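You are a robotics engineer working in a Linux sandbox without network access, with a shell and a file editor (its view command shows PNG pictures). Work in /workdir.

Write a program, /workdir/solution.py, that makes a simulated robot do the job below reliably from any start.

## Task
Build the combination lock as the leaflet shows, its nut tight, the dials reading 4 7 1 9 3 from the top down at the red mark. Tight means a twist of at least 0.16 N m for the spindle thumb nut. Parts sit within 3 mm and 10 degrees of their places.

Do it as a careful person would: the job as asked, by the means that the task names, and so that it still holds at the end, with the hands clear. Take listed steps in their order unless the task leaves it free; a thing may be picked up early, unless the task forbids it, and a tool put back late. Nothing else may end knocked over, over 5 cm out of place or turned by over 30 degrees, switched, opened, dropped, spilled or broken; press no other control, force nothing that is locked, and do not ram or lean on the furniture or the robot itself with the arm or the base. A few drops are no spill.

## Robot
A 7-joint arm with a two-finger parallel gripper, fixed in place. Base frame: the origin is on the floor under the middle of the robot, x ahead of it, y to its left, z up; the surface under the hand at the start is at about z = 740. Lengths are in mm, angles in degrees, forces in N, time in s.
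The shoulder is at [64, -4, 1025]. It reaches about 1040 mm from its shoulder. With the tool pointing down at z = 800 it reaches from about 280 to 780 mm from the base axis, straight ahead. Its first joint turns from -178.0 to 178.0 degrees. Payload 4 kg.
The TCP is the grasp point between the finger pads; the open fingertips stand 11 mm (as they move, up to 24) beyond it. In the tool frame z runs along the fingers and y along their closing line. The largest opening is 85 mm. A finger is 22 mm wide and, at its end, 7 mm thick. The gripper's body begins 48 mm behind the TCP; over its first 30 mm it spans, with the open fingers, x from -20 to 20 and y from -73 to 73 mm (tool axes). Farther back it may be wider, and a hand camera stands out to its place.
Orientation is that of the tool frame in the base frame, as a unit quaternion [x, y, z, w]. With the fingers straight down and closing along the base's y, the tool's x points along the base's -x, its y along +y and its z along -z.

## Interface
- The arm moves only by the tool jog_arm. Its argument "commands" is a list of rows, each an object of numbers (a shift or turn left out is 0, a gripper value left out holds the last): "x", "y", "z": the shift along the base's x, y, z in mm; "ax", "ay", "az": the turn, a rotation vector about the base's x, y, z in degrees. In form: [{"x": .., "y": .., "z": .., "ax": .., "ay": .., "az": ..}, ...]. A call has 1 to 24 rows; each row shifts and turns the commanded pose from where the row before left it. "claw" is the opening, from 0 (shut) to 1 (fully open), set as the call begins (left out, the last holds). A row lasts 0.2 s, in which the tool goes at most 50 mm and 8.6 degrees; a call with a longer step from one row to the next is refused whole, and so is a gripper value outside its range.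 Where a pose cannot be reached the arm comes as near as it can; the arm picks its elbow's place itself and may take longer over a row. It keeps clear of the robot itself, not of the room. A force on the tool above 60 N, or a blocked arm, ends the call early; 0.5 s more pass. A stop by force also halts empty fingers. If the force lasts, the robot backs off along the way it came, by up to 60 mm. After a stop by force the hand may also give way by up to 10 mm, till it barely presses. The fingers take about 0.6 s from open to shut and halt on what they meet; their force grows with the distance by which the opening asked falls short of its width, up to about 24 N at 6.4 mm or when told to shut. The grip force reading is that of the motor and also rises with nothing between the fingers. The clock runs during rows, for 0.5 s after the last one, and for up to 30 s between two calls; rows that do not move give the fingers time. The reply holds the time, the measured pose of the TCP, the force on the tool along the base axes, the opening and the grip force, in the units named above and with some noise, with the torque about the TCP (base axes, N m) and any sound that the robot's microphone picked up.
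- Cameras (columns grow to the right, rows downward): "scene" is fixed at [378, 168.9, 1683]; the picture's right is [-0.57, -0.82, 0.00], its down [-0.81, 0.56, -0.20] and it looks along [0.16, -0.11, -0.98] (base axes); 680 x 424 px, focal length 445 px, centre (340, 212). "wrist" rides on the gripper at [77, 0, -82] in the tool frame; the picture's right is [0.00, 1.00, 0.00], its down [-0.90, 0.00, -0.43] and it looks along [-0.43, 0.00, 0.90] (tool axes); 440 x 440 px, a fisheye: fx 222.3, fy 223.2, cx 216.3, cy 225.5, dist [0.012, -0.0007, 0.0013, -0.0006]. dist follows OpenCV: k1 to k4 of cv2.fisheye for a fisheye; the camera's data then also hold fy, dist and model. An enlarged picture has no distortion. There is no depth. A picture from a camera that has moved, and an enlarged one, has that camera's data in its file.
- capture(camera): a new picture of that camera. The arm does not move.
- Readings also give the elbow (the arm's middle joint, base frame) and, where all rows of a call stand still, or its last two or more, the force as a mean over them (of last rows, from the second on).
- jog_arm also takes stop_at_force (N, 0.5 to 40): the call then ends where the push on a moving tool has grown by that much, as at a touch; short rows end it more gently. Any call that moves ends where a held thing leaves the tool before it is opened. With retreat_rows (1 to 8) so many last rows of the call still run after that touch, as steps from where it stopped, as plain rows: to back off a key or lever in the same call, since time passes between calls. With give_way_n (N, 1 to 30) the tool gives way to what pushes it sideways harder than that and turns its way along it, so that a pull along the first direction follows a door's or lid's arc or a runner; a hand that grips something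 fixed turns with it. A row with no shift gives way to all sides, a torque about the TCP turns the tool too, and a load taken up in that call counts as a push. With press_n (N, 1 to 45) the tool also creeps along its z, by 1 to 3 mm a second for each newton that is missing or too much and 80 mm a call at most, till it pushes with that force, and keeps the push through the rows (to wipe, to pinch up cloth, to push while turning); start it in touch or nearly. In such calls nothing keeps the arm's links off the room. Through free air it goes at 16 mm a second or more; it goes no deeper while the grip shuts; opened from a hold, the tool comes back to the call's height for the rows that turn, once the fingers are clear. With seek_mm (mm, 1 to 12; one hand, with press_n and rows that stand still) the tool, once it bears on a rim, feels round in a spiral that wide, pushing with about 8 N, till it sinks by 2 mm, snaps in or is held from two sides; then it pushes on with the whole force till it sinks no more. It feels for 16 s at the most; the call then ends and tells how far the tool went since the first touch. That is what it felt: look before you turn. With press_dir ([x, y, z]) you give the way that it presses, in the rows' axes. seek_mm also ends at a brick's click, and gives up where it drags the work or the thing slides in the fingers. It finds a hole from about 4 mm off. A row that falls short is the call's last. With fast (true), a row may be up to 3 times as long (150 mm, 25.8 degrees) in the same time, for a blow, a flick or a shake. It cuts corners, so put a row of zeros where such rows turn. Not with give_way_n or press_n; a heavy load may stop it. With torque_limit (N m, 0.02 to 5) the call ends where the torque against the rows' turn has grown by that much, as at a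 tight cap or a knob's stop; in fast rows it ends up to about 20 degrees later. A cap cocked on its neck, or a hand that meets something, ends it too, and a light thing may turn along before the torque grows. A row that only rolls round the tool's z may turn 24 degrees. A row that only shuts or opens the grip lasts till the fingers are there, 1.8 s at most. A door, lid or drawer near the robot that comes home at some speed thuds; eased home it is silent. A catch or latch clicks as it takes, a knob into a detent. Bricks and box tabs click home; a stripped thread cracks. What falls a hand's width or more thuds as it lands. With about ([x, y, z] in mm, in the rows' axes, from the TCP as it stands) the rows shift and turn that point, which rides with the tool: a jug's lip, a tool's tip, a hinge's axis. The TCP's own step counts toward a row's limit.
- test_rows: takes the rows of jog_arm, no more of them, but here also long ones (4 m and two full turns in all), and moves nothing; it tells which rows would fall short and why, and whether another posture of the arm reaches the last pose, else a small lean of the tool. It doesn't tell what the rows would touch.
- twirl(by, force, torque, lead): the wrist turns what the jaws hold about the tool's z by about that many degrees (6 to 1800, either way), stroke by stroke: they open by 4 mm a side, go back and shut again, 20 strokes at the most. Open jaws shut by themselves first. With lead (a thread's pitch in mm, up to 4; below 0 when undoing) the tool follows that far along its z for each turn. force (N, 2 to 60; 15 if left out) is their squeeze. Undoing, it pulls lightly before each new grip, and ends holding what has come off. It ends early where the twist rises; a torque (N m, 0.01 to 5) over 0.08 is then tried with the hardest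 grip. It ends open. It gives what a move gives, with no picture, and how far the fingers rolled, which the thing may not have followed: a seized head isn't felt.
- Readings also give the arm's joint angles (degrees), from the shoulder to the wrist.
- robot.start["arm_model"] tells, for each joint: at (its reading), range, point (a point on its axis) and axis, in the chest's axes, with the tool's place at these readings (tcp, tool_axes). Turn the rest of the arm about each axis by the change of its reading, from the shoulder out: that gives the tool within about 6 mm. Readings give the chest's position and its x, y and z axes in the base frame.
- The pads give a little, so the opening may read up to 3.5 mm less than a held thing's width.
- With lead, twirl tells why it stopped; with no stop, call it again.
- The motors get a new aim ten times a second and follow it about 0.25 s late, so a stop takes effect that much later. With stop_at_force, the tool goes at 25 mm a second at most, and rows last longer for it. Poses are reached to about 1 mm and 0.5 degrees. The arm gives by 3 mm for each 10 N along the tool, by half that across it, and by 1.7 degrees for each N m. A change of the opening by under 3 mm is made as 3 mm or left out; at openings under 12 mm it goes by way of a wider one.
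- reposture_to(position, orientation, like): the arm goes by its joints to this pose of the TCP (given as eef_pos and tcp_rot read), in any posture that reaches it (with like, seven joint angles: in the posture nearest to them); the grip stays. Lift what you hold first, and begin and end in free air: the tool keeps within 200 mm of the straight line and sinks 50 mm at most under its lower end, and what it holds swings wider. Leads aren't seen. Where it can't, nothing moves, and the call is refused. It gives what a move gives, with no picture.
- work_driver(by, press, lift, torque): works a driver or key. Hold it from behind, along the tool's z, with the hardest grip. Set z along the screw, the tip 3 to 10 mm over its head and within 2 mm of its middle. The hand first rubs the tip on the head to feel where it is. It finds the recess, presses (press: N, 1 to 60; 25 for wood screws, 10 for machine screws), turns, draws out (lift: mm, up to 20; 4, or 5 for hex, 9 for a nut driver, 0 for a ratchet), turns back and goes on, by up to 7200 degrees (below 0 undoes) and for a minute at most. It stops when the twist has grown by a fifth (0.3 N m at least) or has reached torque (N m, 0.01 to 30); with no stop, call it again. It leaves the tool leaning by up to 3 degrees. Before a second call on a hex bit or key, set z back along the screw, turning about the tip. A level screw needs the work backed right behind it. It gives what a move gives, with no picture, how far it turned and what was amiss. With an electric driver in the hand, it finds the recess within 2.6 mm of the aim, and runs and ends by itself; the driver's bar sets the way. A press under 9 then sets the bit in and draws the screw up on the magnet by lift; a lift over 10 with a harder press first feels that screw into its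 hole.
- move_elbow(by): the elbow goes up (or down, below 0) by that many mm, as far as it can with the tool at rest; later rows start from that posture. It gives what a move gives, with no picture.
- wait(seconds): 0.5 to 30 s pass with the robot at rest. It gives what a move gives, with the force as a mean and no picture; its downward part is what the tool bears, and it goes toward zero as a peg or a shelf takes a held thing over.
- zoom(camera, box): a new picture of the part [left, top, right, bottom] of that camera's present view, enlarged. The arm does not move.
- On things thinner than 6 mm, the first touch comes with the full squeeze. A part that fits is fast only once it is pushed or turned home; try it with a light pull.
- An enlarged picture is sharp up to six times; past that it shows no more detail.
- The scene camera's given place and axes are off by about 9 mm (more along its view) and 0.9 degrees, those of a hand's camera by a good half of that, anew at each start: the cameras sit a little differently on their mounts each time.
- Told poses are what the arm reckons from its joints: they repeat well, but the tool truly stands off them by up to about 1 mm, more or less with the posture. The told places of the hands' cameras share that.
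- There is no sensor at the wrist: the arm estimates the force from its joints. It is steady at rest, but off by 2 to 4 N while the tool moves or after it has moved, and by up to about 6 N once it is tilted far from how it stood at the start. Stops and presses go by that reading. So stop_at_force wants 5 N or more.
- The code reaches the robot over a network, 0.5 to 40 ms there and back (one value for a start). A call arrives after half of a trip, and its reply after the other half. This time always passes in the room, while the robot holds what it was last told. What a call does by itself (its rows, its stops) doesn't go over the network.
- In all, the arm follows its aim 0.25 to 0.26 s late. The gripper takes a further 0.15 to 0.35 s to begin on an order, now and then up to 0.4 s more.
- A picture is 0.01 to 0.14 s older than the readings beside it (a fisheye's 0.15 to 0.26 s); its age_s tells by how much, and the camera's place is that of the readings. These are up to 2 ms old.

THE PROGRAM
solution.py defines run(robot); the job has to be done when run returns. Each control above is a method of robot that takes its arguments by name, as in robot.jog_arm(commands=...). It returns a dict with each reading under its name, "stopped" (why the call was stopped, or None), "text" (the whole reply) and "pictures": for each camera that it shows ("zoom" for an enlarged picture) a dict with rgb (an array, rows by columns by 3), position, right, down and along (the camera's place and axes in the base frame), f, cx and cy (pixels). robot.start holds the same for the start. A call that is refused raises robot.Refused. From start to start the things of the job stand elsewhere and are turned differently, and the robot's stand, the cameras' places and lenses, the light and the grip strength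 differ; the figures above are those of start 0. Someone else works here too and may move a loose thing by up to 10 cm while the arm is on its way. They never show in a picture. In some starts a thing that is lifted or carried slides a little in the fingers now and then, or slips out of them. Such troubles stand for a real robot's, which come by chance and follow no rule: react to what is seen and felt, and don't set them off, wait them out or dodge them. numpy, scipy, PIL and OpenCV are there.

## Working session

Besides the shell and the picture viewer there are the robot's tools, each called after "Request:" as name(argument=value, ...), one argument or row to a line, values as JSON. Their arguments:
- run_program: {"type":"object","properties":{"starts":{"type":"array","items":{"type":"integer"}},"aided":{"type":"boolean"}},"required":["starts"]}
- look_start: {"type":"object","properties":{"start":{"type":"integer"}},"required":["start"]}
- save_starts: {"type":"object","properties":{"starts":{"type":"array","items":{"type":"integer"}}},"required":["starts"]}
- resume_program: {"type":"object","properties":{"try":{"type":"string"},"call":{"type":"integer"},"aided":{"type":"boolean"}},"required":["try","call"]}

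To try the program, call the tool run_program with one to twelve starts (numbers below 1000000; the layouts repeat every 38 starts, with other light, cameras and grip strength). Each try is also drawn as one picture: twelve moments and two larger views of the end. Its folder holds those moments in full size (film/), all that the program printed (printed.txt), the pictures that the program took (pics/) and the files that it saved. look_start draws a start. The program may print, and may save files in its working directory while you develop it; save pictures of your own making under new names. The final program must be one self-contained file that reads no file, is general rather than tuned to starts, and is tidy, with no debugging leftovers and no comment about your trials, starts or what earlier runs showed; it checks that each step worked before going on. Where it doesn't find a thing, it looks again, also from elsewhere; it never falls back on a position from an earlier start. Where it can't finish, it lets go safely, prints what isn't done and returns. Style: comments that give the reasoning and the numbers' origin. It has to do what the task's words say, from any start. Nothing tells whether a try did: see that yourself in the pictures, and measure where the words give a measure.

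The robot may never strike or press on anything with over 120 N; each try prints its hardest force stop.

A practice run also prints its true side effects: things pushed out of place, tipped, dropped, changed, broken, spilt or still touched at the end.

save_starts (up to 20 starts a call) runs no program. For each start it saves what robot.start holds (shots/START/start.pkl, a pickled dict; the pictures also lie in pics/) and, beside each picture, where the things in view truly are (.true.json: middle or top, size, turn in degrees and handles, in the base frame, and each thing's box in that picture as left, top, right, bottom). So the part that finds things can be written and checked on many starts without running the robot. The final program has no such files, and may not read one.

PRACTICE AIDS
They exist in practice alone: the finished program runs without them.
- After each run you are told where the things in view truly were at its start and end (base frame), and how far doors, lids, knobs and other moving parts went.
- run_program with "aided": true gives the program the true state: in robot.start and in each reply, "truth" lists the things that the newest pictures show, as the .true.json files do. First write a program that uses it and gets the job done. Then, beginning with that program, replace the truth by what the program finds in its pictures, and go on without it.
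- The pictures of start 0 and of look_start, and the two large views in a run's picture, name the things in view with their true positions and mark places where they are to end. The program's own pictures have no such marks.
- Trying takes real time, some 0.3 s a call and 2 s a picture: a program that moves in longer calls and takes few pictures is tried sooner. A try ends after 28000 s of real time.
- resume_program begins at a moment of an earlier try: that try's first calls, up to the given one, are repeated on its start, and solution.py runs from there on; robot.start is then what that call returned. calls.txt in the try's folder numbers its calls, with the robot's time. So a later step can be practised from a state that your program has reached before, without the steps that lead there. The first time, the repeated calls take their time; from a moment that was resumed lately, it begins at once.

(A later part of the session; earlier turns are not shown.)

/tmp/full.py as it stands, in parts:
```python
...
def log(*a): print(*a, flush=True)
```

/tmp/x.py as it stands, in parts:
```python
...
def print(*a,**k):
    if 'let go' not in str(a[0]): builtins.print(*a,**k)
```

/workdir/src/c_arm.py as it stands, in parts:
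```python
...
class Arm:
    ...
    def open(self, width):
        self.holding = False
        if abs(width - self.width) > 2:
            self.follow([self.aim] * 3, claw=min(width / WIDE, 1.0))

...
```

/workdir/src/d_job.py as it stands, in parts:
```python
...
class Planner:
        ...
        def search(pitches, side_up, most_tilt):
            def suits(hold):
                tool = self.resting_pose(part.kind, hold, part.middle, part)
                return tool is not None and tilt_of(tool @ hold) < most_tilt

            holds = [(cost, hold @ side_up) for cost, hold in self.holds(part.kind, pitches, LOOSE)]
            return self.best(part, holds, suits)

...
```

Request:
run_program(
  starts=[38,40,42,44,45,46,47,49,50,51,52,54],
)

```text
start 38: the program ran to its end; ended at 7193 s after 3168 calls; force stops 0; side effects: none; picture: runs/025_start38/film.png
truly, at the start (base frame, mm): dial core middle [540.0, 250.0, 756.0], turned -70.0 degrees; number dial middle [416.0, 40.0, 745.0], turned -109.0 degrees; dial core middle [546.0, 293.0, 756.0], turned -26.0 degrees; number dial middle [538.0, -106.0, 756.0], turned -70.0 degrees; dial core middle [701.0, 44.0, 756.0], turned -136.0 degrees; number dial middle [591.0, 14.0, 756.0], turned 74.0 degrees; dial core middle [657.0, 262.0, 756.0], turned -67.0 degrees; number dial middle [604.0, -96.0, 756.0], turned -65.0 degrees; dial core middle [715.0, 102.0, 756.0], turned 114.0 degrees; number dial middle [678.0, -95.0, 756.0], turned 152.0 degrees; end collar middle [506.0, 191.0, 758.0], turned 135.0 degrees; spindle thumb nut middle [375.0, 157.0, 746.0], turned -4.0 degrees; lock spindle middle [610.0, 112.0, 811.0], turned -90.0 degrees; combination lock board middle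 [610.0, 120.0, 745.0], turned -90.0 degrees
truly, at the end (base frame, mm): dial core middle [610.0, 121.0, 832.0], turned -90.0 degrees; number dial middle [610.0, 119.0, 802.0], turned -35.0 degrees; dial core middle [425.0, -3.0, 751.0], turned -111.0 degrees; number dial middle [610.0, 120.0, 822.0], turned 35.0 degrees; number dial middle [413.0, 278.0, 745.0], turned 145.0 degrees; number dial middle [610.0, 120.0, 832.0], turned -180.0 degrees; number dial middle [611.0, 120.0, 812.0], turned 108.0 degrees; end collar middle [506.0, 191.0, 758.0], turned 135.0 degrees; spindle thumb nut middle [375.0, 157.0, 746.0], turned -4.0 degrees; lock spindle middle [610.0, 112.0, 811.0], turned -90.0 degrees; combination lock board middle [610.0, 120.0, 745.0], turned -90.0 degrees
Stopped, no core can be reached. Not done: core 5, dial 5 (at 4), end collar, thumb nut

start 40: the program ran to its end; ended at 3761 s after 1648 calls; force stops 0; side effects: none; picture: runs/025_start40/film.png
truly, at the start (base frame, mm): dial core middle [590.0, 300.0, 756.0], turned -70.0 degrees; number dial middle [526.0, 51.0, 756.0], turned 25.0 degrees; dial core middle [598.0, 344.0, 756.0], turned -48.0 degrees; number dial middle [464.0, -78.0, 745.0], turned -136.0 degrees; dial core middle [788.0, 357.0, 756.0], turned 49.0 degrees; number dial middle [638.0, 36.0, 756.0], turned 139.0 degrees; dial core middle [740.0, 133.0, 756.0], turned 20.0 degrees; number dial middle [660.0, -30.0, 756.0], turned -50.0 degrees; dial core middle [788.0, 133.0, 756.0], turned 140.0 degrees; number dial middle [743.0, 25.0, 756.0], turned -147.0 degrees; end collar middle [530.0, 237.0, 758.0], turned 47.0 degrees; spindle thumb nut middle [447.0, 115.0, 746.0],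 turned -122.0 degrees; lock spindle middle [660.0, 162.0, 811.0], turned -90.0 degrees; combination lock board middle [660.0, 170.0, 745.0], turned -90.0 degrees; combination lock leaflet middle [931.0, 127.0, 873.0], turned -88.0 degrees
truly, at the end (base frame, mm): number dial middle [660.0, 170.0, 812.0], turned 106.0 degrees; number dial middle [660.0, 171.0, 832.0], turned 180.0 degrees; number dial middle [659.0, 169.0, 841.0], turned -72.0 degrees; number dial middle [659.0, 171.0, 822.0], turned 35.0 degrees; number dial middle [661.0, 170.0, 802.0], turned -36.0 degrees; end collar middle [668.0, 170.0, 853.0], turned -90.0 degrees; spindle thumb nut middle [660.0, 170.0, 868.0], turned 113.0 degrees; lock spindle middle [660.0, 162.0, 811.0], turned -90.0 degrees; combination lock board middle [660.0, 170.0, 745.0], turned -90.0 degrees
core 3: the arm stopped on its way
core 4: the part slipped out of the fingers
end collar: the part slipped out of the fingers
end collar: the part slipped out of the fingers
The lock is built and its nut is tight.

start 42: the program ran to its end; ended at 5215 s after 2301 calls; force stops 0; side effects: none; picture: runs/025_start42/film.png
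truly, at the start (base frame, mm): dial core middle [590.0, 350.0, 756.0], turned -70.0 degrees; number dial middle [590.0, 90.0, 756.0], turned -90.0 degrees; dial core middle [590.0, 420.0, 756.0], turned -125.0 degrees; number dial middle [520.0, 43.0, 756.0], turned -84.0 degrees; dial core middle [755.0, 184.0, 756.0], turned -57.0 degrees; number dial middle [660.0, 90.0, 756.0], turned 125.0 degrees; dial core middle [631.0, 336.0, 756.0], turned -73.0 degrees; number dial middle [626.0, 26.0, 756.0], turned 130.0 degrees; dial core middle [639.0, 409.0, 756.0], turned -74.0 degrees; number dial middle [763.0, 34.0, 756.0], turned 78.0 degrees; end collar middle [467.0, 223.0, 747.0], turned 9.0 degrees; spindle thumb nut middle [475.0, 152.0, 746.0], turned 67.0 degrees; lock spindle middle [660.0, 212.0, 811.0], turned -90.0 degrees; combination lock board middle [660.0, 220.0, 745.0], turned -90.0 degrees
truly, at the end (base frame, mm): dial core middle [497.0, 172.0, 751.0], turned 93.0 degrees; number dial middle [660.0, 220.0, 802.0], turned -37.0 degrees; number dial middle [659.0, 220.0, 832.0], turned 179.0 degrees; dial core middle [659.0, 220.0, 832.0], turned -91.0 degrees; number dial middle [659.0, 220.0, 822.0], turned 32.0 degrees; number dial middle [632.0, 439.0, 756.0], turned 114.0 degrees; number dial middle [660.0, 221.0, 812.0], turned 106.0 degrees; end collar middle [466.0, 223.0, 747.0], turned 8.0 degrees; spindle thumb nut middle [476.0, 152.0, 746.0], turned 67.0 degrees; lock spindle middle [660.0, 212.0, 811.0], turned -90.0 degrees; combination lock board middle [660.0, 220.0, 745.0], turned -90.0 degrees
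core 4: the part slipped out of the fingers
core 5: the arm stopped on its way
Stopped, no core was found. Not done: core 5, dial 5 (at 4), end collar, thumb nut

start 44: the program ran to its end; ended at 7628 s after 3233 calls; force stops 0; side effects: none; picture: runs/025_start44/film.png
truly, at the start (base frame, mm): dial core middle [540.0, 250.0, 756.0], turned -70.0 degrees; number dial middle [540.0, -10.0, 756.0], turned -90.0 degrees; dial core middle [540.0, 320.0, 756.0], turned -125.0 degrees; number dial middle [474.0, -92.0, 756.0], turned 133.0 degrees; dial core middle [778.0, 194.0, 745.0], turned -121.0 degrees; number dial middle [649.0, 14.0, 756.0], turned -169.0 degrees; dial core middle [718.0, 298.0, 756.0], turned 4.0 degrees; number dial middle [610.0, -80.0, 756.0], turned -50.0 degrees; dial core middle [704.0, 93.0, 756.0], turned -32.0 degrees; number dial middle [667.0, -80.0, 756.0], turned 8.0 degrees; end collar middle [521.0, 95.0, 758.0], turned -1.0 degrees; spindle thumb nut middle [464.0, 94.0, 757.0], turned 7.0 degrees
truly, at the end (base frame, mm): number dial middle [603.0, 126.0, 802.0], turned -28.0 degrees; dial core middle [585.0, 101.0, 780.0], turned -84.0 degrees; number dial middle [603.0, 127.0, 822.0], turned 43.0 degrees; dial core middle [603.0, 127.0, 822.0], turned 98.0 degrees; number dial middle [388.0, 137.0, 745.0], turned -159.0 degrees; number dial middle [600.0, 302.0, 767.0], turned 33.0 degrees; dial core middle [600.0, -16.0, 756.0], turned -180.0 degrees; number dial middle [603.0, 127.0, 812.0], turned 117.0 degrees; end collar middle [521.0, 95.0, 758.0], turned -1.0 degrees; spindle thumb nut middle [464.0, 94.0, 757.0], turned 7.0 degrees; lock spindle middle [603.0, 118.0,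 811.0], turned -83.0 degrees; combination lock board middle [610.0, 120.0, 745.0], turned -90.0 degrees
core 4: the arm stopped on its way
core 4: the core doesn't go down to its seat
core 4: the core doesn't go down to its seat
core 4: the core doesn't go down to its seat
core 4: the core doesn't go down to its seat
core 4: the core doesn't go down to its seat
core 4: the core doesn't go down to its seat
core 4: the core doesn't go down to its seat
core 4: the core doesn't go down to its seat
core 4: the core doesn't go down to its seat
core 4: the core doesn't go down to its seat
core 4: the core doesn't go down to its seat
core 4: the core doesn't go down to its seat
Stopped, core 4: too many tries. Not done: core 4, dial 4 (at 7), core 5, dial 5 (at 4), end collar, thumb nut

start 45: the program ran to its end; ended at 3056 s after 1271 calls; force stops 0; side effects: none; picture: runs/025_start45/film.png
truly, at the start (base frame, mm): dial core middle [640.0, 350.0, 756.0], turned -70.0 degrees; number dial middle [486.0, 108.0, 745.0], turned 57.0 degrees; dial core middle [647.0, 408.0, 756.0], turned -111.0 degrees; number dial middle [563.0, 26.0, 756.0], turned 51.0 degrees; dial core middle [693.0, 328.0, 756.0], turned -163.0 degrees; number dial middle [709.0, 107.0, 756.0], turned 104.0 degrees; dial core middle [839.0, 323.0, 756.0], turned -63.0 degrees; number dial middle [710.0, 20.0, 756.0], turned -50.0 degrees; dial core middle [843.0, 275.0, 756.0], turned -169.0 degrees; number dial middle [768.0, 94.0, 756.0], turned -5.0 degrees; end collar middle [526.0, 305.0, 747.0], turned 4.0 degrees; spindle thumb nut middle [605.0, 170.0, 757.0], turned -90.0 degrees
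truly, at the end (base frame, mm): number dial middle [710.0, 220.0, 822.0], turned 35.0 degrees; number dial middle [709.0, 219.0, 812.0], turned 108.0 degrees; dial core middle [706.0, 186.0, 780.0], turned -92.0 degrees; number dial middle [711.0, 221.0, 802.0], turned -36.0 degrees; dial core middle [711.0, 220.0, 832.0], turned -90.0 degrees; number dial middle [772.0, 267.0, 756.0], turned 74.0 degrees; dial core middle [710.0, 220.0, 822.0], turned -91.0 degrees; number dial middle [790.0, 203.0, 767.0], turned -58.0 degrees; end collar middle [526.0, 305.0, 747.0], turned 4.0 degrees; spindle thumb nut middle [605.0, 170.0, 757.0], turned -90.0 degrees; lock spindle middle [710.0, 212.0, 811.0], turned -90.0 degrees; combination lock board middle [710.0, 220.0, 745.0], turned -90.0 degrees
dial 1 (at 3): the dial isn't where it was
Stopped, no dial can be reached. Not done: dial 4 (at 7), core 5, dial 5 (at 4), end collar, thumb nut

start 46: the program ran to its end; ended at 2464 s after 1117 calls; force stops 0; side effects: none; picture: runs/025_start46/film.png
truly, at the start (base frame, mm): dial core middle [540.0, 250.0, 756.0], turned -70.0 degrees; number dial middle [471.0, -15.0, 756.0], turned -34.0 degrees; dial core middle [548.0, 300.0, 756.0], turned 179.0 degrees; number dial middle [498.0, -94.0, 756.0], turned 33.0 degrees; dial core middle [747.0, 115.0, 756.0], turned -31.0 degrees; number dial middle [589.0, -10.0, 756.0], turned -174.0 degrees; dial core middle [742.0, 50.0, 756.0], turned 56.0 degrees; number dial middle [576.0, -88.0, 756.0], turned -125.0 degrees; dial core middle [718.0, 179.0, 756.0], turned -177.0 degrees; number dial middle [709.0, -92.0, 756.0], turned 175.0 degrees; end collar middle [496.0, 197.0, 758.0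], turned 105.0 degrees; spindle thumb nut middle [473.0, 44.0, 757.0], turned -126.0 degrees; lock spindle middle [610.0, 112.0, 811.0], turned -90.0 degrees; combination lock board middle [610.0, 120.0, 745.0], turned -90.0 degrees
truly, at the end (base frame, mm): number dial middle [609.0, 120.0, 802.0], turned -37.0 degrees; number dial middle [611.0, 120.0, 822.0], turned 37.0 degrees; number dial middle [609.0, 121.0, 841.0], turned -72.0 degrees; number dial middle [610.0, 120.0, 832.0], turned -180.0 degrees; number dial middle [611.0, 120.0, 812.0], turned 107.0 degrees; end collar middle [619.0, 120.0, 853.0], turned -92.0 degrees; spindle thumb nut middle [610.0, 120.0, 868.0], turned 64.0 degrees; lock spindle middle [610.0, 112.0, 811.0], turned -90.0 degrees; combination lock board middle [610.0, 120.0, 745.0], turned -90.0 degrees
core 1: the part slipped out of the fingers
dial 3 (at 1): the part slipped out of the fingers
thumb nut: the part slipped out of the fingers
thumb nut: the part slipped out of the fingers
The lock is built and its nut is tight.

start 47: the program ran to its end; ended at 2330 s after 1016 calls; force stops 0; side effects: none; picture: runs/025_start47/film.png
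truly, at the start (base frame, mm): dial core middle [540.0, 350.0, 756.0], turned -70.0 degrees; number dial middle [364.0, 113.0, 745.0], turned -39.0 degrees; dial core middle [542.0, 395.0, 756.0], turned 120.0 degrees; number dial middle [465.0, -14.0, 756.0], turned -165.0 degrees; dial core middle [719.0, 288.0, 756.0], turned -31.0 degrees; number dial middle [604.0, 100.0, 756.0], turned -141.0 degrees; dial core middle [647.0, 368.0, 756.0], turned 93.0 degrees; number dial middle [610.0, 20.0, 756.0], turned -50.0 degrees; dial core middle [751.0, 127.0, 756.0], turned 13.0 degrees; number dial middle [680.0, 55.0, 756.0], turned -160.0 degrees; end collar middle [419.0, 314.0, 747.0], turned -134.0 degrees; spindle thumb nut middle [376.0, 202.0, 746.0], turned 131.0 degrees
truly, at the end (base frame, mm): dial core middle [610.0, 221.0, 802.0], turned -91.0 degrees; number dial middle [609.0, 220.0, 822.0], turned 36.0 degrees; dial core middle [665.0, 188.0, 763.0], turned 93.0 degrees; number dial middle [465.0, -14.0, 756.0], turned -165.0 degrees; dial core middle [669.0, 219.0, 756.0], turned -90.0 degrees; number dial middle [610.0, 220.0, 802.0], turned -36.0 degrees; dial core middle [610.0, 220.0, 822.0], turned 90.0 degrees; number dial middle [609.0, 220.0, 812.0], turned 108.0 degrees; dial core middle [610.0, 220.0, 812.0], turned -90.0 degrees; number dial middle [777.0, 221.0, 752.0], turned 72.0 degrees; end collar middle [419.0, 314.0, 747.0], turned -134.0 degrees; spindle thumb nut middle [300.0, 256.0, 746.0], turned 115.0 degrees; lock spindle middle [610.0, 212.0, 811.0], turned -90.0 degrees; combination lock board middle [610.0, 220.0, 745.0], turned -90.0 degrees
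Stopped, no core can be reached. Not done: core 4, dial 4 (at 7), core 5, dial 5 (at 4), end collar, thumb nut

start 49: the program ran to its end; ended at 3645 s after 1554 calls; force stops 0; side effects: none; picture: runs/025_start49/film.png
truly, at the start (base frame, mm): dial core middle [591.0, 369.0, 756.0], turned -56.0 degrees; number dial middle [530.0, 109.0, 756.0], turned 17.0 degrees; dial core middle [591.0, 458.0, 756.0], turned 83.0 degrees; number dial middle [544.0, 41.0, 756.0], turned 40.0 degrees; dial core middle [663.0, 305.0, 756.0], turned -143.0 degrees; number dial middle [701.0, 99.0, 756.0], turned -163.0 degrees; dial core middle [767.0, 286.0, 756.0], turned 6.0 degrees; number dial middle [670.0, 15.0, 756.0], turned -179.0 degrees; dial core middle [756.0, 236.0, 756.0], turned -173.0 degrees; number dial middle [767.0, 62.0, 756.0], turned -32.0 degrees; end collar middle [514.0, 331.0, 758.0], turned 92.0 degrees; spindle thumb nut middle [423.0, 276.0, 746.0], turned -63.0 degrees; lock spindle middle [660.0, 212.0, 811.0], turned -90.0 degrees; combination lock board middle [660.0, 220.0, 745.0], turned -90.0 degrees
truly, at the end (base frame, mm): number dial middle [660.0, 221.0, 832.0], turned 176.0 degrees; number dial middle [660.0, 220.0, 812.0], turned 113.0 degrees; number dial middle [660.0, 220.0, 822.0], turned 39.0 degrees; number dial middle [660.0, 221.0, 841.0], turned -72.0 degrees; number dial middle [660.0, 221.0, 802.0], turned -35.0 degrees; end collar middle [669.0, 221.0, 853.0], turned -90.0 degrees; spindle thumb nut middle [660.0, 220.0, 868.0], turned 139.0 degrees; lock spindle middle [660.0, 212.0, 811.0], turned -90.0 degrees; combination lock board middle [660.0, 220.0, 745.0], turned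 -90.0 degrees
dial 4 (at 7): the part slipped out of the fingers
The lock is built and its nut is tight.

start 50: the program ran to its end; ended at 1912 s after 929 calls; force stops 0; side effects: none; picture: runs/025_start50/film.png
truly, at the start (base frame, mm): dial core middle [540.0, 250.0, 756.0], turned -70.0 degrees; number dial middle [376.0, -50.0, 745.0], turned -47.0 degrees; dial core middle [540.0, 320.0, 756.0], turned -125.0 degrees; number dial middle [495.0, -82.0, 756.0], turned -171.0 degrees; dial core middle [580.0, 268.0, 756.0], turned 101.0 degrees; number dial middle [610.0, -10.0, 756.0], turned 125.0 degrees; dial core middle [683.0, 232.0, 756.0], turned -15.0 degrees; number dial middle [579.0, -95.0, 756.0], turned 0.0 degrees; dial core middle [650.0, 285.0, 756.0], turned -135.0 degrees; number dial middle [677.0, 14.0, 756.0], turned -167.0 degrees; end collar middle [411.0, 155.0, 747.0], turned 168.0 degrees; spindle thumb nut middle [465.0, 64.0, 757.0], turned 10.0 degrees; lock spindle middle [610.0, 112.0, 811.0], turned -90.0 degrees
truly, at the end (base frame, mm): 
core 5: the core can't be made out in the fingers
core 5: the core can't be made out in the fingers
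Stopped, no dial can be reached. Not done: dial 5 (at 4), end collar, thumb nut

start 51: the program ran to its end; ended at 3428 s after 1488 calls; force stops 0; side effects: none; picture: runs/025_start51/film.png
truly, at the start (base frame, mm): dial core middle [547.0, 38.0, 756.0], turned 59.0 degrees; number dial middle [504.0, 98.0, 756.0], turned 66.0 degrees; dial core middle [540.0, 420.0, 756.0], turned -125.0 degrees; number dial middle [494.0, 19.0, 756.0], turned 97.0 degrees; dial core middle [663.0, 20.0, 756.0], turned -24.0 degrees; number dial middle [636.0, 113.0, 756.0], turned -145.0 degrees; dial core middle [712.0, 272.0, 756.0], turned -14.0 degrees; number dial middle [610.0, 20.0, 756.0], turned -50.0 degrees; dial core middle [700.0, 95.0, 756.0], turned -21.0 degrees; number dial middle [752.0, 23.0, 756.0], turned -153.0 degrees; end collar middle [496.0, 223.0, 758.0], turned -85.0 degrees; spindle thumb nut middle [492.0, 170.0, 757.0], turned 111.0 degrees
truly, at the end (base frame, mm): number dial middle [609.0, 221.0, 802.0], turned -38.0 degrees; number dial middle [611.0, 220.0, 832.0], turned -180.0 degrees; number dial middle [610.0, 220.0, 822.0], turned 35.0 degrees; number dial middle [609.0, 220.0, 812.0], turned 108.0 degrees; number dial middle [610.0, 220.0, 841.0], turned -72.0 degrees; end collar middle [619.0, 221.0, 853.0], turned -90.0 degrees; spindle thumb nut middle [610.0, 220.0, 868.0], turned -66.0 degrees; lock spindle middle [610.0, 212.0, 811.0], turned -90.0 degrees; combination lock board middle [610.0, 220.0, 745.0], turned -90.0 degrees
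dial 3 (at 1): the dial isn't where it was
dial 3 (at 1): the dial isn't where it was
dial 3 (at 1): the dial isn't where it was
dial 3 (at 1): the dial isn't where it was
core 4: the fingers didn't close on the core
core 5: the core isn't where it was
The lock is built and its nut is tight.

start 52: the program ran to its end; ended at 7305 s after 3223 calls; force stops 0; side effects: none; picture: runs/025_start52/film.png
truly, at the start (base frame, mm): dial core middle [540.0, 250.0, 756.0], turned -70.0 degrees; number dial middle [512.0, -53.0, 756.0], turned -32.0 degrees; dial core middle [540.0, 320.0, 756.0], turned -125.0 degrees; number dial middle [528.0, -111.0, 756.0], turned -44.0 degrees; dial core middle [657.0, 333.0, 756.0], turned -137.0 degrees; number dial middle [610.0, -10.0, 756.0], turned 125.0 degrees; dial core middle [687.0, 162.0, 756.0], turned 37.0 degrees; number dial middle [610.0, -80.0, 756.0], turned -50.0 degrees; dial core middle [575.0, 206.0, 756.0], turned -9.0 degrees; number dial middle [732.0, -47.0, 756.0], turned 97.0 degrees; end collar middle [474.0, 171.0, 758.0], turned 20.0 degrees; spindle thumb nut middle [461.0, 80.0, 757.0], turned -11.0 degrees; lock spindle middle [610.0, 112.0, 811.0], turned -90.0 degrees; combination lock board middle [610.0, 120.0, 745.0], turned -90.0 degrees
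truly, at the end (base frame, mm): dial core middle [610.0, 120.0, 822.0], turned 90.0 degrees; number dial middle [554.0, -104.0, 761.0], turned -169.0 degrees; number dial middle [525.0, -113.0, 756.0], turned -44.0 degrees; dial core middle [591.0, 93.0, 780.0], turned -89.0 degrees; number dial middle [610.0, 120.0, 802.0], turned -37.0 degrees; dial core middle [610.0, 120.0, 832.0], turned 90.0 degrees; number dial middle [609.0, 120.0, 812.0], turned 107.0 degrees; number dial middle [610.0, 120.0, 822.0], turned 35.0 degrees; end collar middle [474.0, 171.0, 758.0], turned 20.0 degrees; spindle thumb nut middle [461.0, 80.0, 757.0], turned -11.0 degrees; lock spindle middle [610.0, 112.0, 811.0], turned -90.0 degrees; combination lock board middle [610.0, 120.0, 745.0], turned -90.0 degrees
Stopped, dial 4 (at 7): too many tries. Not done: dial 4 (at 7), core 5, dial 5 (at 4), end collar, thumb nut

start 54: the program ran to its end; ended at 2400 s after 1108 calls; force stops 0; side effects: none; picture: runs/025_start54/film.png
truly, at the start (base frame, mm): dial core middle [540.0, 450.0, 756.0], turned -70.0 degrees; number dial middle [425.0, 201.0, 745.0], turned 53.0 degrees; dial core middle [540.0, 520.0, 756.0], turned -125.0 degrees; number dial middle [480.0, 112.0, 756.0], turned 2.0 degrees; dial core middle [700.0, 254.0, 756.0], turned 90.0 degrees; number dial middle [610.0, 190.0, 756.0], turned 125.0 degrees; dial core middle [697.0, 304.0, 756.0], turned 74.0 degrees; number dial middle [610.0, 120.0, 756.0], turned -50.0 degrees; dial core middle [717.0, 374.0, 756.0], turned 124.0 degrees; number dial middle [679.0, 191.0, 756.0], turned 81.0 degrees; end collar middle [404.0, 375.0, 747.0], turned 37.0 degrees; spindle thumb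 nut middle [396.0, 268.0, 746.0], turned -176.0 degrees; lock spindle middle [610.0, 312.0, 811.0], turned -90.0 degrees; combination lock board middle [610.0, 320.0, 745.0], turned -90.0 degrees
truly, at the end (base frame, mm): number dial middle [610.0, 320.0, 822.0], turned 36.0 degrees; number dial middle [611.0, 321.0, 832.0], turned 180.0 degrees; number dial middle [289.0, 13.0, 756.0], turned -153.0 degrees; dial core middle [611.0, 320.0, 832.0], turned 90.0 degrees; number dial middle [610.0, 320.0, 812.0], turned 108.0 degrees; dial core middle [610.0, 320.0, 842.0], turned 90.0 degrees; number dial middle [610.0, 320.0, 802.0], turned -36.0 degrees; end collar middle [404.0, 375.0, 747.0], turned 37.0 degrees; spindle thumb nut middle [396.0, 268.0, 746.0], turned -176.0 degrees; lock spindle middle [610.0, 312.0, 811.0], turned -90.0 degrees; combination lock board middle [610.0, 320.0, 745.0], turned -90.0 degrees
Stopped, no dial was found. Not done: dial 5 (at 4), end collar, thumb nut
```

```bash
cd /workdir; for s in 38 40 42 44 45 46 47 49 50 51 52 54; do echo "$s drops $(grep -c '^DROP' runs/025_start$s/log.txt) pushes $(grep -c '^ *push ' runs/025_start$s/log.txt) identifies $(grep -c '^ *identify' runs/025_start$s/log.txt)"; done; grep -h -B6 "arm stopped on its way" runs/025_start{40,42,44}/log.txt | cut -c1-250
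```

```text
38 drops 8 pushes 2 identifies 397
40 drops 12 pushes 7 identifies 127
42 drops 8 pushes 4 identifies 219
44 drops 7 pushes 6 identifies 314
45 drops 7 pushes 19 identifies 127
46 drops 12 pushes 4 identifies 86
47 drops 6 pushes 4 identifies 88
49 drops 12 pushes 6 identifies 115
50 drops 10 pushes 0 identifies 79
51 drops 12 pushes 1 identifies 108
52 drops 7 pushes 3 identifies 300
54 drops 10 pushes 2 identifies 100
    identify [658. 121. 756.] -> 7 [2.7s]
    identify [618. 139. 756.] -> 7 [3.0s]
    identify [280. 883. 756.] -> 7 [0.0s]
    identify [304. 802. 756.] -> 7 [2.6s]
    identify [ 799. -545.  756.] -> 7 [0.0s]
      short [526.9 -98.9 975.7] to [ 554.4 -172.4  817.6] [1.0, 1.0, 0.5]  [-45.1, 75.6, -116.9, 84.4, 76.7, 117.5, 175.5]
    identify RAISED Trouble('the arm stopped on its way') | stopped: None w 85.1 at [526.9 -98.9 975.7] t 1812.6 [-45.1, 75.6, -116.9, 84.4, 76.7, 117.5, 175.5]
  survey RAISED Trouble('the arm stopped on its way') | stopped: None w 85.1 at [526.9 -98.9 975.7] t 1812.6 [-45.1, 75.6, -116.9, 84.4, 76.7, 117.5, 175.5]
--
    identify [798. 268. 756.] -> 3 [2.4s]
    identify [ 423. -485.  756.] -> 3 [0.0s]
    identify [537. 583. 756.] -> 3 [2.4s]
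    identify [537. 639. 756.] -> 3 [2.4s]
    identify [ 564. -113.  756.] -> 3 [2.5s]
      short [403.6 511.3 976.2] to [387.8 577.6 817.8] [-3.1, 1.2, 1.8]  [79.7, 72.3, 111.1, 51.8, -88.6, 117.0, -175.1]
    identify RAISED Trouble('the arm stopped on its way') | stopped: None w 84.8 at [403.6 511.3 976.2] t 4371.6 [79.7, 72.3, 111.1, 51.8, -88.6, 117.0, -175.1]
  survey RAISED Trouble('the arm stopped on its way') | stopped: None w 84.8 at [403.6 511.3 976.2] t 4371.6 [79.7, 72.3, 111.1, 51.8, -88.6, 117.0, -175.1]
--
    identify [644.  76. 755.] -> 5 [3.1s]
    identify [591. 450. 755.] -> 5 [2.2s]
      see#[731] nut [752.4 164.4 752.9] tilt 10.4 yaw 0.2 fit 0.45 True 
    identify [745. 165. 755.] -> 5 [2.3s]
    identify [285. 493. 755.] -> 5 [2.1s]
      short [ 488.3 -168.6  975.7] to [ 503.3 -215.3  817.4] [-0.9, -0.6, -0.4]  [-56.1, 75.7, -117.9, 87.8, 74.8, 117.3, 175.7]
    identify RAISED Trouble('the arm stopped on its way') | stopped: None w 85.2 at [ 488.3 -168.6  975.7] t 4757.3 [-56.1, 75.7, -117.9, 87.8, 74.8, 117.3, 175.7]
  survey RAISED Trouble('the arm stopped on its way') | stopped: None w 85.2 at [ 488.3 -168.6  975.7] t 4757.3 [-56.1, 75.7, -117.9, 87.8, 74.8, 117.3, 175.7]
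```

```bash
cd /workdir && cat > lastdrop.sh <<'EOF'
#!/bin/sh
# the log from the last drop on, without the fruitless looks
python - "$@" <<'PY'
import sys,re
L=open(sys.argv[1]+'/log.txt').read().split('\n'); n=int(sys.argv[2]) if len(sys.argv)>2 else 30
back=int(sys.argv[3]) if len(sys.argv)>3 else 1
i=[k for k,l in enumerate(L) if l.startswith('DROP')][-back]; out=[]; skipped=0
for l in L[i:]:
    s=l.strip()
    if s.startswith('identify'): skipped+=1; continue
    m=re.search(r'fit (\d\.\d+)',s)
    if s.startswith('see#') and m and float(m[1])<0.55 and not s.endswith(']'): continue
    if s.startswith('survey'): l+=f' after {skipped} looks'; skipped=0
    out.append(re.sub(r' q \[.*?\]| \[\d+\.\ds\]|hold \[.*?\] ','',l)[:170])
print('\n'.join(out[:n]))
PY
EOF
chmod +x lastdrop.sh; for s in 38 45 47 50; do echo == $s; ./lastdrop.sh runs/025_start$s 22; done
```

```text
== 38
DROP dial 4 (at 7) edge [-146. -105.   25.] t 6901.1
  back_off 6908.1
      see#[1192] dial [398.3  12.  746.4] tilt 0.8 yaw -164.7 fit 0.86 True 
      see#[1195] dial [415.2 278.  746.1] tilt 179.4 yaw 36.6 fit 0.90 True 
      see#[1195] collar [415.1 278.  743.6] tilt 0.6 yaw -0.0 fit 0.59 False 
      see#[1195] nut [414.4 277.8 743.3] tilt 1.5 yaw 0.0 fit 0.57 True 
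      see#[1220, 1221] core [610.9  53.  765. ] tilt 89.7 yaw -0.1 fit 0.56 False 
      see#[1234] core [644.7 166.  747. ] tilt 62.9 yaw -1.3 fit 0.66 False 
  survey 5 parts after 11 looks
choose dial 4 (at 7) [397.7  12.1 745.4] tilt 0.0 yaw -164.7 pitch 20.0 roll -0.0 side 180 goes 2
    see#[1235] dial [398.1  12.2 745.1] tilt 0.4 yaw -164.5 fit 0.89 True [-0.4 -0.1 -0.3  0.2 -0.3  0.2]
  pick True w 32.5 t 7154.9
    see#[1236] dial [612.2 118.6 896.3] tilt 1.0 yaw -72.6 fit 0.76 True [ 1.5  0.2 -0.8 -0.  -0.6  0.2]
  put_on [ 4.9  0.2 23.6] pitch 20.0 roll -0.0 side 180
    see#[1237] dial [611.7 120.3 832.1] tilt 0.8 yaw -72.3 fit 0.66 True [-0.5  0.5 -0.3  0.4 -0.7  0.3]
  inspect [-0.5  0.5 -0.3  0.4 -0.7  0.3]
  survey 4 parts after 0 looks
  back_off 7188.3
  back_off 7188.3

== 45
DROP core 4 part [-185.   88.   25.] t 1422.3
  back_off 1429.2
      see#[171] core [506.7 375.8 745.3] tilt 1.0 yaw 93.3 fit 0.78 True 
      see#[172] collar [527.9 296.5 747.4] tilt 0.1 yaw -85.7 fit 0.81 True 
  survey 6 parts after 2 looks
choose core 4 [506.4 375.5 744.6] tilt 0.0 yaw 93.3 pitch -0.0 roll -0.0 side -90 goes 2
    see#[173] core [506.9 375.6 745.2] tilt 0.3 yaw 93.2 fit 0.85 True [ 0.1 -0.5  0.6  0.3  0.1 -0.2]
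  pick True w 21.2 t 1452.6
    see#[174] core [710.4 220.1 896.5] tilt 0.8 yaw -179.4 fit 0.76 True [ 0.1 -0.1  0.3  0.8 -0.3 -0. ]
  put_on [ 0.1 -0.1 21. ] pitch 0.0 roll -0.0 side -90
    see#[175] core [711.  219.7 832.3] tilt 1.0 yaw -179.3 fit 0.55 False [-0.6  0.4  0.7  0.9  0.4  0. ]
  inspect [-0.6  0.4  0.7  0.9  0.4  0. ]
  survey 5 parts after 0 looks
    short [733.1 269.6 805.2] to [738.1 251.3 803. ] [-1.8, -1.2, 4.5] stopped in row 14: the force on the tool changed by as much as was ask [37.5, 70.3, 12.4, 37.5, 19.
  push dial [743.7 248.8 779.4] tilt 180.0 yaw 14.3 by [ 11. -39.   0.] lean 30
      see#[177] dial [747.3 243.1 780.6] tilt 178.4 yaw 13.1 fit 0.80 True 
  survey 5 parts after 1 looks
  push dial [747.6 242.6 779.4] tilt 180.0 yaw 13.1 by [  0. -21.   0.] lean 30
      see#[179, 180] dial [794.2 205.6 766.8] tilt 90.5 yaw -56.7 fit 0.77 True 
      see#[181] dial [747.7 242.9 780.7] tilt 178.8 yaw 13.8 fit 0.80 True 
  survey 5 parts after 2 looks
  push dial [748.  242.3 779.4] tilt 180.0 yaw 13.8 by [  0. -21.   0.] lean 30
== 47
DROP dial 3 (at 1) block [45. 23. 25.] t 997.9
  back_off 1005.0
    see#[150] dial [608.5 221.7 822.6] tilt 2.7 yaw 143.9 fit 0.12 False [ 1.6 -0.1  1.3  2.7 -0.2 -0. ]
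    see#[151] dial [609.2 219.4 820.5] tilt 0.9 yaw 143.9 fit 0.24 False [-0.4  1.4 -0.7 -0.2  0.8 -0. ]
    see#[152] dial [609.6 221.4 821.9] tilt 4.4 yaw 143.9 fit 0.10 False [ 0.5 -0.5  0.7 -4.2 -1.4  0. ]
  inspect None
      see#[154] dial [776.8 223.5 755. ] tilt 4.3 yaw -0.1 fit 0.59 False 
      see#[154, 155] dial [777.4 221.8 751.7] tilt 28.5 yaw -179.6 fit 0.84 True 
      see#[157] core [677.2 225.5 755.4] tilt 0.6 yaw -177.5 fit 0.86 True 
      see#[157] nut [680.4 224.9 755.2] tilt 7.0 yaw 0.2 fit 0.58 True 
      see#[188, 189, 190] core [670.5 190.4 761.8] tilt 89.9 yaw 121.2 fit 0.71 True 
  survey 7 parts after 7 looks
choose dial 3 (at 1) [363.8 113.2 744.2] tilt 0.0 yaw 68.7 pitch 20.0 roll -0.0 side -36 goes 2
    see#[191] dial [363.9 113.  744.4] tilt 0.6 yaw 68.7 fit 0.90 False [-0.2 -0.2  0.2  0.3  0.5  0. ]
  pick True w 32.5 t 1253.3
    see#[192] dial [609.8 220.6 895.9] tilt 1.2 yaw 143.7 fit 0.81 False [-0.2  0.1 -0.5  0.6  0.8  0. ]
    short [609.8 223.5 850.5] to [609.1 222.8 844.5] [-1.2, 0.3, 10.3]  [31.7, 52.0, -0.9, 65.1, 21.8, 69.7, 66.6]
    seek [608.2 221.4 845.1] stopped in row 3: it sank and bears again, or is held from two sides; the commanded pose is now the measured one
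  put_on [ 6.  -0.  22.9] pitch 20.0 roll -0.0 side -36
    see#[193] dial [609.1 220.9 822.1] tilt 0.2 yaw 144.5 fit 0.66 True [ 0.6  0.2  0.9  0.2 -0.1  0.7]
  inspect [ 0.6  0.2  0.9  0.2 -0.1  0.7]
  survey 6 parts after 0 looks
== 50
DROP dial 5 (at 4) part [-202.   59.   26.] t 1883.1
  back_off 1890.3
      see#[278] nut [465.4  64.6 758.3] tilt 0.6 yaw 0.0 fit 0.86 True 
      see#[279] collar [413.3 163.3 747.1] tilt 0.2 yaw 79.1 fit 0.80 True 
  survey 3 parts after 2 looks
  back_off 1909.2
  back_off 1909.2
```

```bash
cd /workdir && grep -n "^DROP\|^ *push \|inspect \|short\|RAISED\|calibrate" runs/025_start44/log.txt | cut -c1-210 | head -60
```

```text
2:    calibrate True [609.9 120.1 871.4] tilt 0.0 yaw -179.8 [0.8s]
52:DROP core 1 block [-27.  -3.  24.] t 168.9
57:  inspect None [0.7s]
108:  inspect [ 0.3 -0.3  0.3  1.2 -0.2 -1.5] [0.1s]
113:DROP dial 1 (at 3) edge [-150.   15.   25.] t 565.0
137:  inspect [ 0.5  0.3  1.1 -0.1  0.1  0.8] [0.1s]
142:DROP core 2 block [-38.  21.  25.] t 689.9
147:  inspect None [0.7s]
170:  inspect [ 0.7  0.2 -0.3 -0.4 -0.5  0. ] [0.1s]
175:DROP dial 2 (at 9) block [53. 55. 25.] t 906.4
211:    short [610.4 120.8 841.9] to [609.9 120.6 832.1] [0.0, -0.8, 1.0]  [-3.9, 49.5, -31.1, 76.6, 26.6, 61.1, 76.9]
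215:  inspect [ 1.4  0.5 -0.   0.7 -0.3 -0. ] [0.1s]
220:DROP core 3 block [-20. -23.  25.] t 1259.4
225:  inspect None [0.6s]
364:    short [610.4 118.4 882.1] to [610.  118.8 842.7] [-1.3, -0.7, -0.3]  [0.7, 44.2, -21.4, 74.9, 16.6, 63.5, 66.2]
368:  inspect [ 0.8  0.4  0.5  0.8 -0.2 -2. ] [0.2s]
398:DROP dial 3 (at 1) block [34. 36. 24.] t 3383.8
403:  inspect None [0.5s]
468:  push dial [642.5 256.6 766.6] tilt 89.8 yaw -138.8 by [-16.  18.   0.] lean 0 [0.1s]
478:    short [609.9 120.3 849.7] to [609.6 120.2 841.9] [-5.7, -0.7, 14.5]  [26.3, 46.3, 26.6, 77.7, -22.0, 61.2, -32.1]
482:  inspect [-0.7  0.1  0.9 -0.2 -0.9 -0.3] [0.1s]
484:  push core [580.5 116.3 779.4] tilt 0.0 yaw 179.3 by [-0. 41.  0.] lean 45 [0.2s]
530:      short [ 488.3 -168.6  975.7] to [ 503.3 -215.3  817.4] [-0.9, -0.6, -0.4]  [-56.1, 75.7, -117.9, 87.8, 74.8, 117.3, 175.7]
531:    identify RAISED Trouble('the arm stopped on its way') | stopped: None w 85.2 at [ 488.3 -168.6  975.7] t 4757.3 [-56.1, 75.7, -117.9, 87.8, 74.8, 117.3, 175.7]
532:  survey RAISED Trouble('the arm stopped on its way') | stopped: None w 85.2 at [ 488.3 -168.6  975.7] t 4757.3 [-56.1, 75.7, -117.9, 87.8, 74.8, 117.3, 175.7]
533:      short [ 486.8 -167.   988.8] to [ 488.3 -168.6 1070. ] [-1.2, -1.0, -0.2]  [-56.1, 74.1, -118.3, 87.2, 73.9, 117.5, 175.1]
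588:    short [567.5 121.6 808.4] to [566.9 122.2 802.6] [-1.4, -1.1, -1.2] stopped in row 9: the force on the tool changed by as much as was aske [7.9, 37.8, -8.2, 105.7, 14.0, 22.7, -11.0]
589:  push core [589.3  97.4 779.4] tilt 0.0 yaw 178.7 by [ 11. -40.   0.] lean 15 [0.1s]
621:  push core [582.9 122.3 779.4] tilt 0.0 yaw 173.6 by [-0. 41.  0.] lean 45 [0.2s]
643:  push core [583.8 127.  779.4] tilt 0.0 yaw 169.8 by [-0. 41.  0.] lean 45 [0.1s]
677:  push core [587.  135.1 779.4] tilt 0.0 yaw 165.3 by [10. 40.  0.] lean 30 [0.2s]
709:DROP core 4 block [19. 47. 26.] t 7067.1
714:  inspect None [0.5s]
733:    short [608.1 118.8 898.7] to [608.5 119.  854.3] [0.2, -1.0, -1.0]  [27.4, 38.3, 31.4, 85.6, -31.0, 56.7, -120.8]
735:  put_on RAISED Trouble("the core doesn't go down to its seat") | stopped: None w 21.2 at [608.4 115.9 898.6] t 7205.4 [27.4, 37.9, 31.4, 86.5, -31.2, 55.6, -121.2]
738:    short [608.9 118.8 898.6] to [608.5 119.  854.1] [-1.2, -1.0, -1.1]  [27.0, 38.3, 31.0, 85.7, -31.1, 56.5, -120.6]
740:  put_on RAISED Trouble("the core doesn't go down to its seat") | stopped: None w 21.2 at [609.4 116.7 898.5] t 7229.7 [27.2, 37.9, 31.0, 86.5, -31.1, 55.3, -120.8]
741:    short [606.3 117.1 921.2] to [609.4 116.7 926.4] [-0.4, -0.4, -2.3]  [27.4, 36.2, 31.6, 84.8, -29.8, 58.9, -121.7]
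753:    short [610.4 119.1 898.7] to [609.7 119.  854. ] [-0.5, -0.7, -1.5]  [17.5, 41.1, 19.8, 76.9, -25.2, 65.4, -80.8]
755:  put_on RAISED Trouble("the core doesn't go down to its seat") | stopped: None w 21.2 at [614.4 114.2 894.8] t 7297.7 [15.9, 42.2, 18.7, 75.3, -24.9, 66.5, -78.0]
758:    short [609.7 118.8 898.7] to [609.7 119.1 853.8] [-0.1, -0.3, -0.9]  [17.5, 41.1, 19.6, 76.7, -24.7, 65.6, -81.3]
760:  put_on RAISED Trouble("the core doesn't go down to its seat") | stopped: None w 21.2 at [611.1 118.3 898.4] t 7322.2 [17.1, 41.0, 19.1, 77.0, -24.9, 65.0, -81.1]
771:    short [609.6 119.4 897.2] to [609.7 120.  852.4] [0.1, -0.1, -1.3]  [24.6, 42.3, 23.2, 74.6, -16.6, 66.3, -90.2]
773:  put_on RAISED Trouble("the core doesn't go down to its seat") | stopped: None w 21.2 at [613.7 112.5 896.1] t 7372.2 [23.3, 42.5, 22.8, 74.4, -17.1, 66.1, -89.0]
776:    short [610.3 119.9 897. ] to [609.7 120.2 852.1] [0.2, 0.0, -2.4]  [24.3, 42.5, 22.9, 74.2, -16.7, 66.6, -89.8]
778:  put_on RAISED Trouble("the core doesn't go down to its seat") | stopped: None w 21.2 at [615.4 112.  896.2] t 7391.8 [23.2, 42.6, 22.7, 74.1, -17.0, 66.1, -89.1]
789:    short [610.5 119.7 897.6] to [609.7 119.9 852.8] [-0.9, -1.0, -0.2]  [24.1, 42.3, 22.6, 74.3, -16.5, 66.4, -90.6]
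791:  put_on RAISED Trouble("the core doesn't go down to its seat") | stopped: None w 21.2 at [617.1 113.9 896.1] t 7439.7 [23.0, 42.8, 22.4, 73.8, -16.9, 66.1, -89.9]
794:    short [610.4 119.9 897.6] to [609.7 120.  852.7] [0.1, -0.8, -1.3]  [24.1, 42.3, 22.5, 74.4, -16.4, 66.4, -90.5]
796:  put_on RAISED Trouble("the core doesn't go down to its seat") | stopped: None w 21.2 at [615.9 113.3 895.9] t 7457.1 [23.1, 42.8, 22.5, 73.6, -16.8, 66.5, -90.4]
807:    short [609.4 119.8 897.8] to [609.7 119.9 853.1] [-0.2, -0.5, -1.6]  [24.1, 42.1, 22.2, 74.5, -15.8, 66.2, -90.3]
809:  put_on RAISED Trouble("the core doesn't go down to its seat") | stopped: None w 21.2 at [607.8 119.4 897.7] t 7514.0 [24.2, 42.1, 22.3, 74.7, -15.9, 66.3, -91.0]
810:    short [606.8 122.4 921.2] to [607.8 119.4 926.4] [-0.7, 0.4, -2.1]  [24.6, 40.6, 22.5, 72.8, -15.2, 69.5, -91.3]
814:    short [610.8 120.2 897.7] to [609.7 119.9 853.1] [-0.5, -0.1, -1.0]  [22.7, 42.3, 19.8, 73.8, -14.3, 66.5, -91.0]
816:  put_on RAISED Trouble("the core doesn't go down to its seat") | stopped: None w 21.2 at [616.6 114.2 896.1] t 7541.7 [21.9, 42.6, 19.9, 73.5, -14.9, 66.0, -91.1]
827:    short [610.3 120.4 897.2] to [609.7 119.9 852.5] [-0.1, -1.0, -2.2]  [23.0, 42.1, 20.2, 74.4, -14.7, 65.9, -91.1]
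829:  put_on RAISED Trouble("the core doesn't go down to its seat") | stopped: None w 21.2 at [617.9 115.9 895.9] t 7588.5 [22.0, 43.0, 20.2, 72.8, -15.2, 66.7, -90.9]
832:    short [610.3 119.9 897.2] to [609.7 119.9 852.5] [-0.8, -0.8, -0.9]  [23.0, 41.9, 20.2, 74.7, -14.6, 65.6, -90.6]
834:  put_on RAISED Trouble("the core doesn't go down to its seat") | stopped: None w 21.2 at [616.6 114.4 896.1] t 7605.2 [22.0, 42.3, 20.1, 74.1, -15.2, 65.4, -90.2]
```

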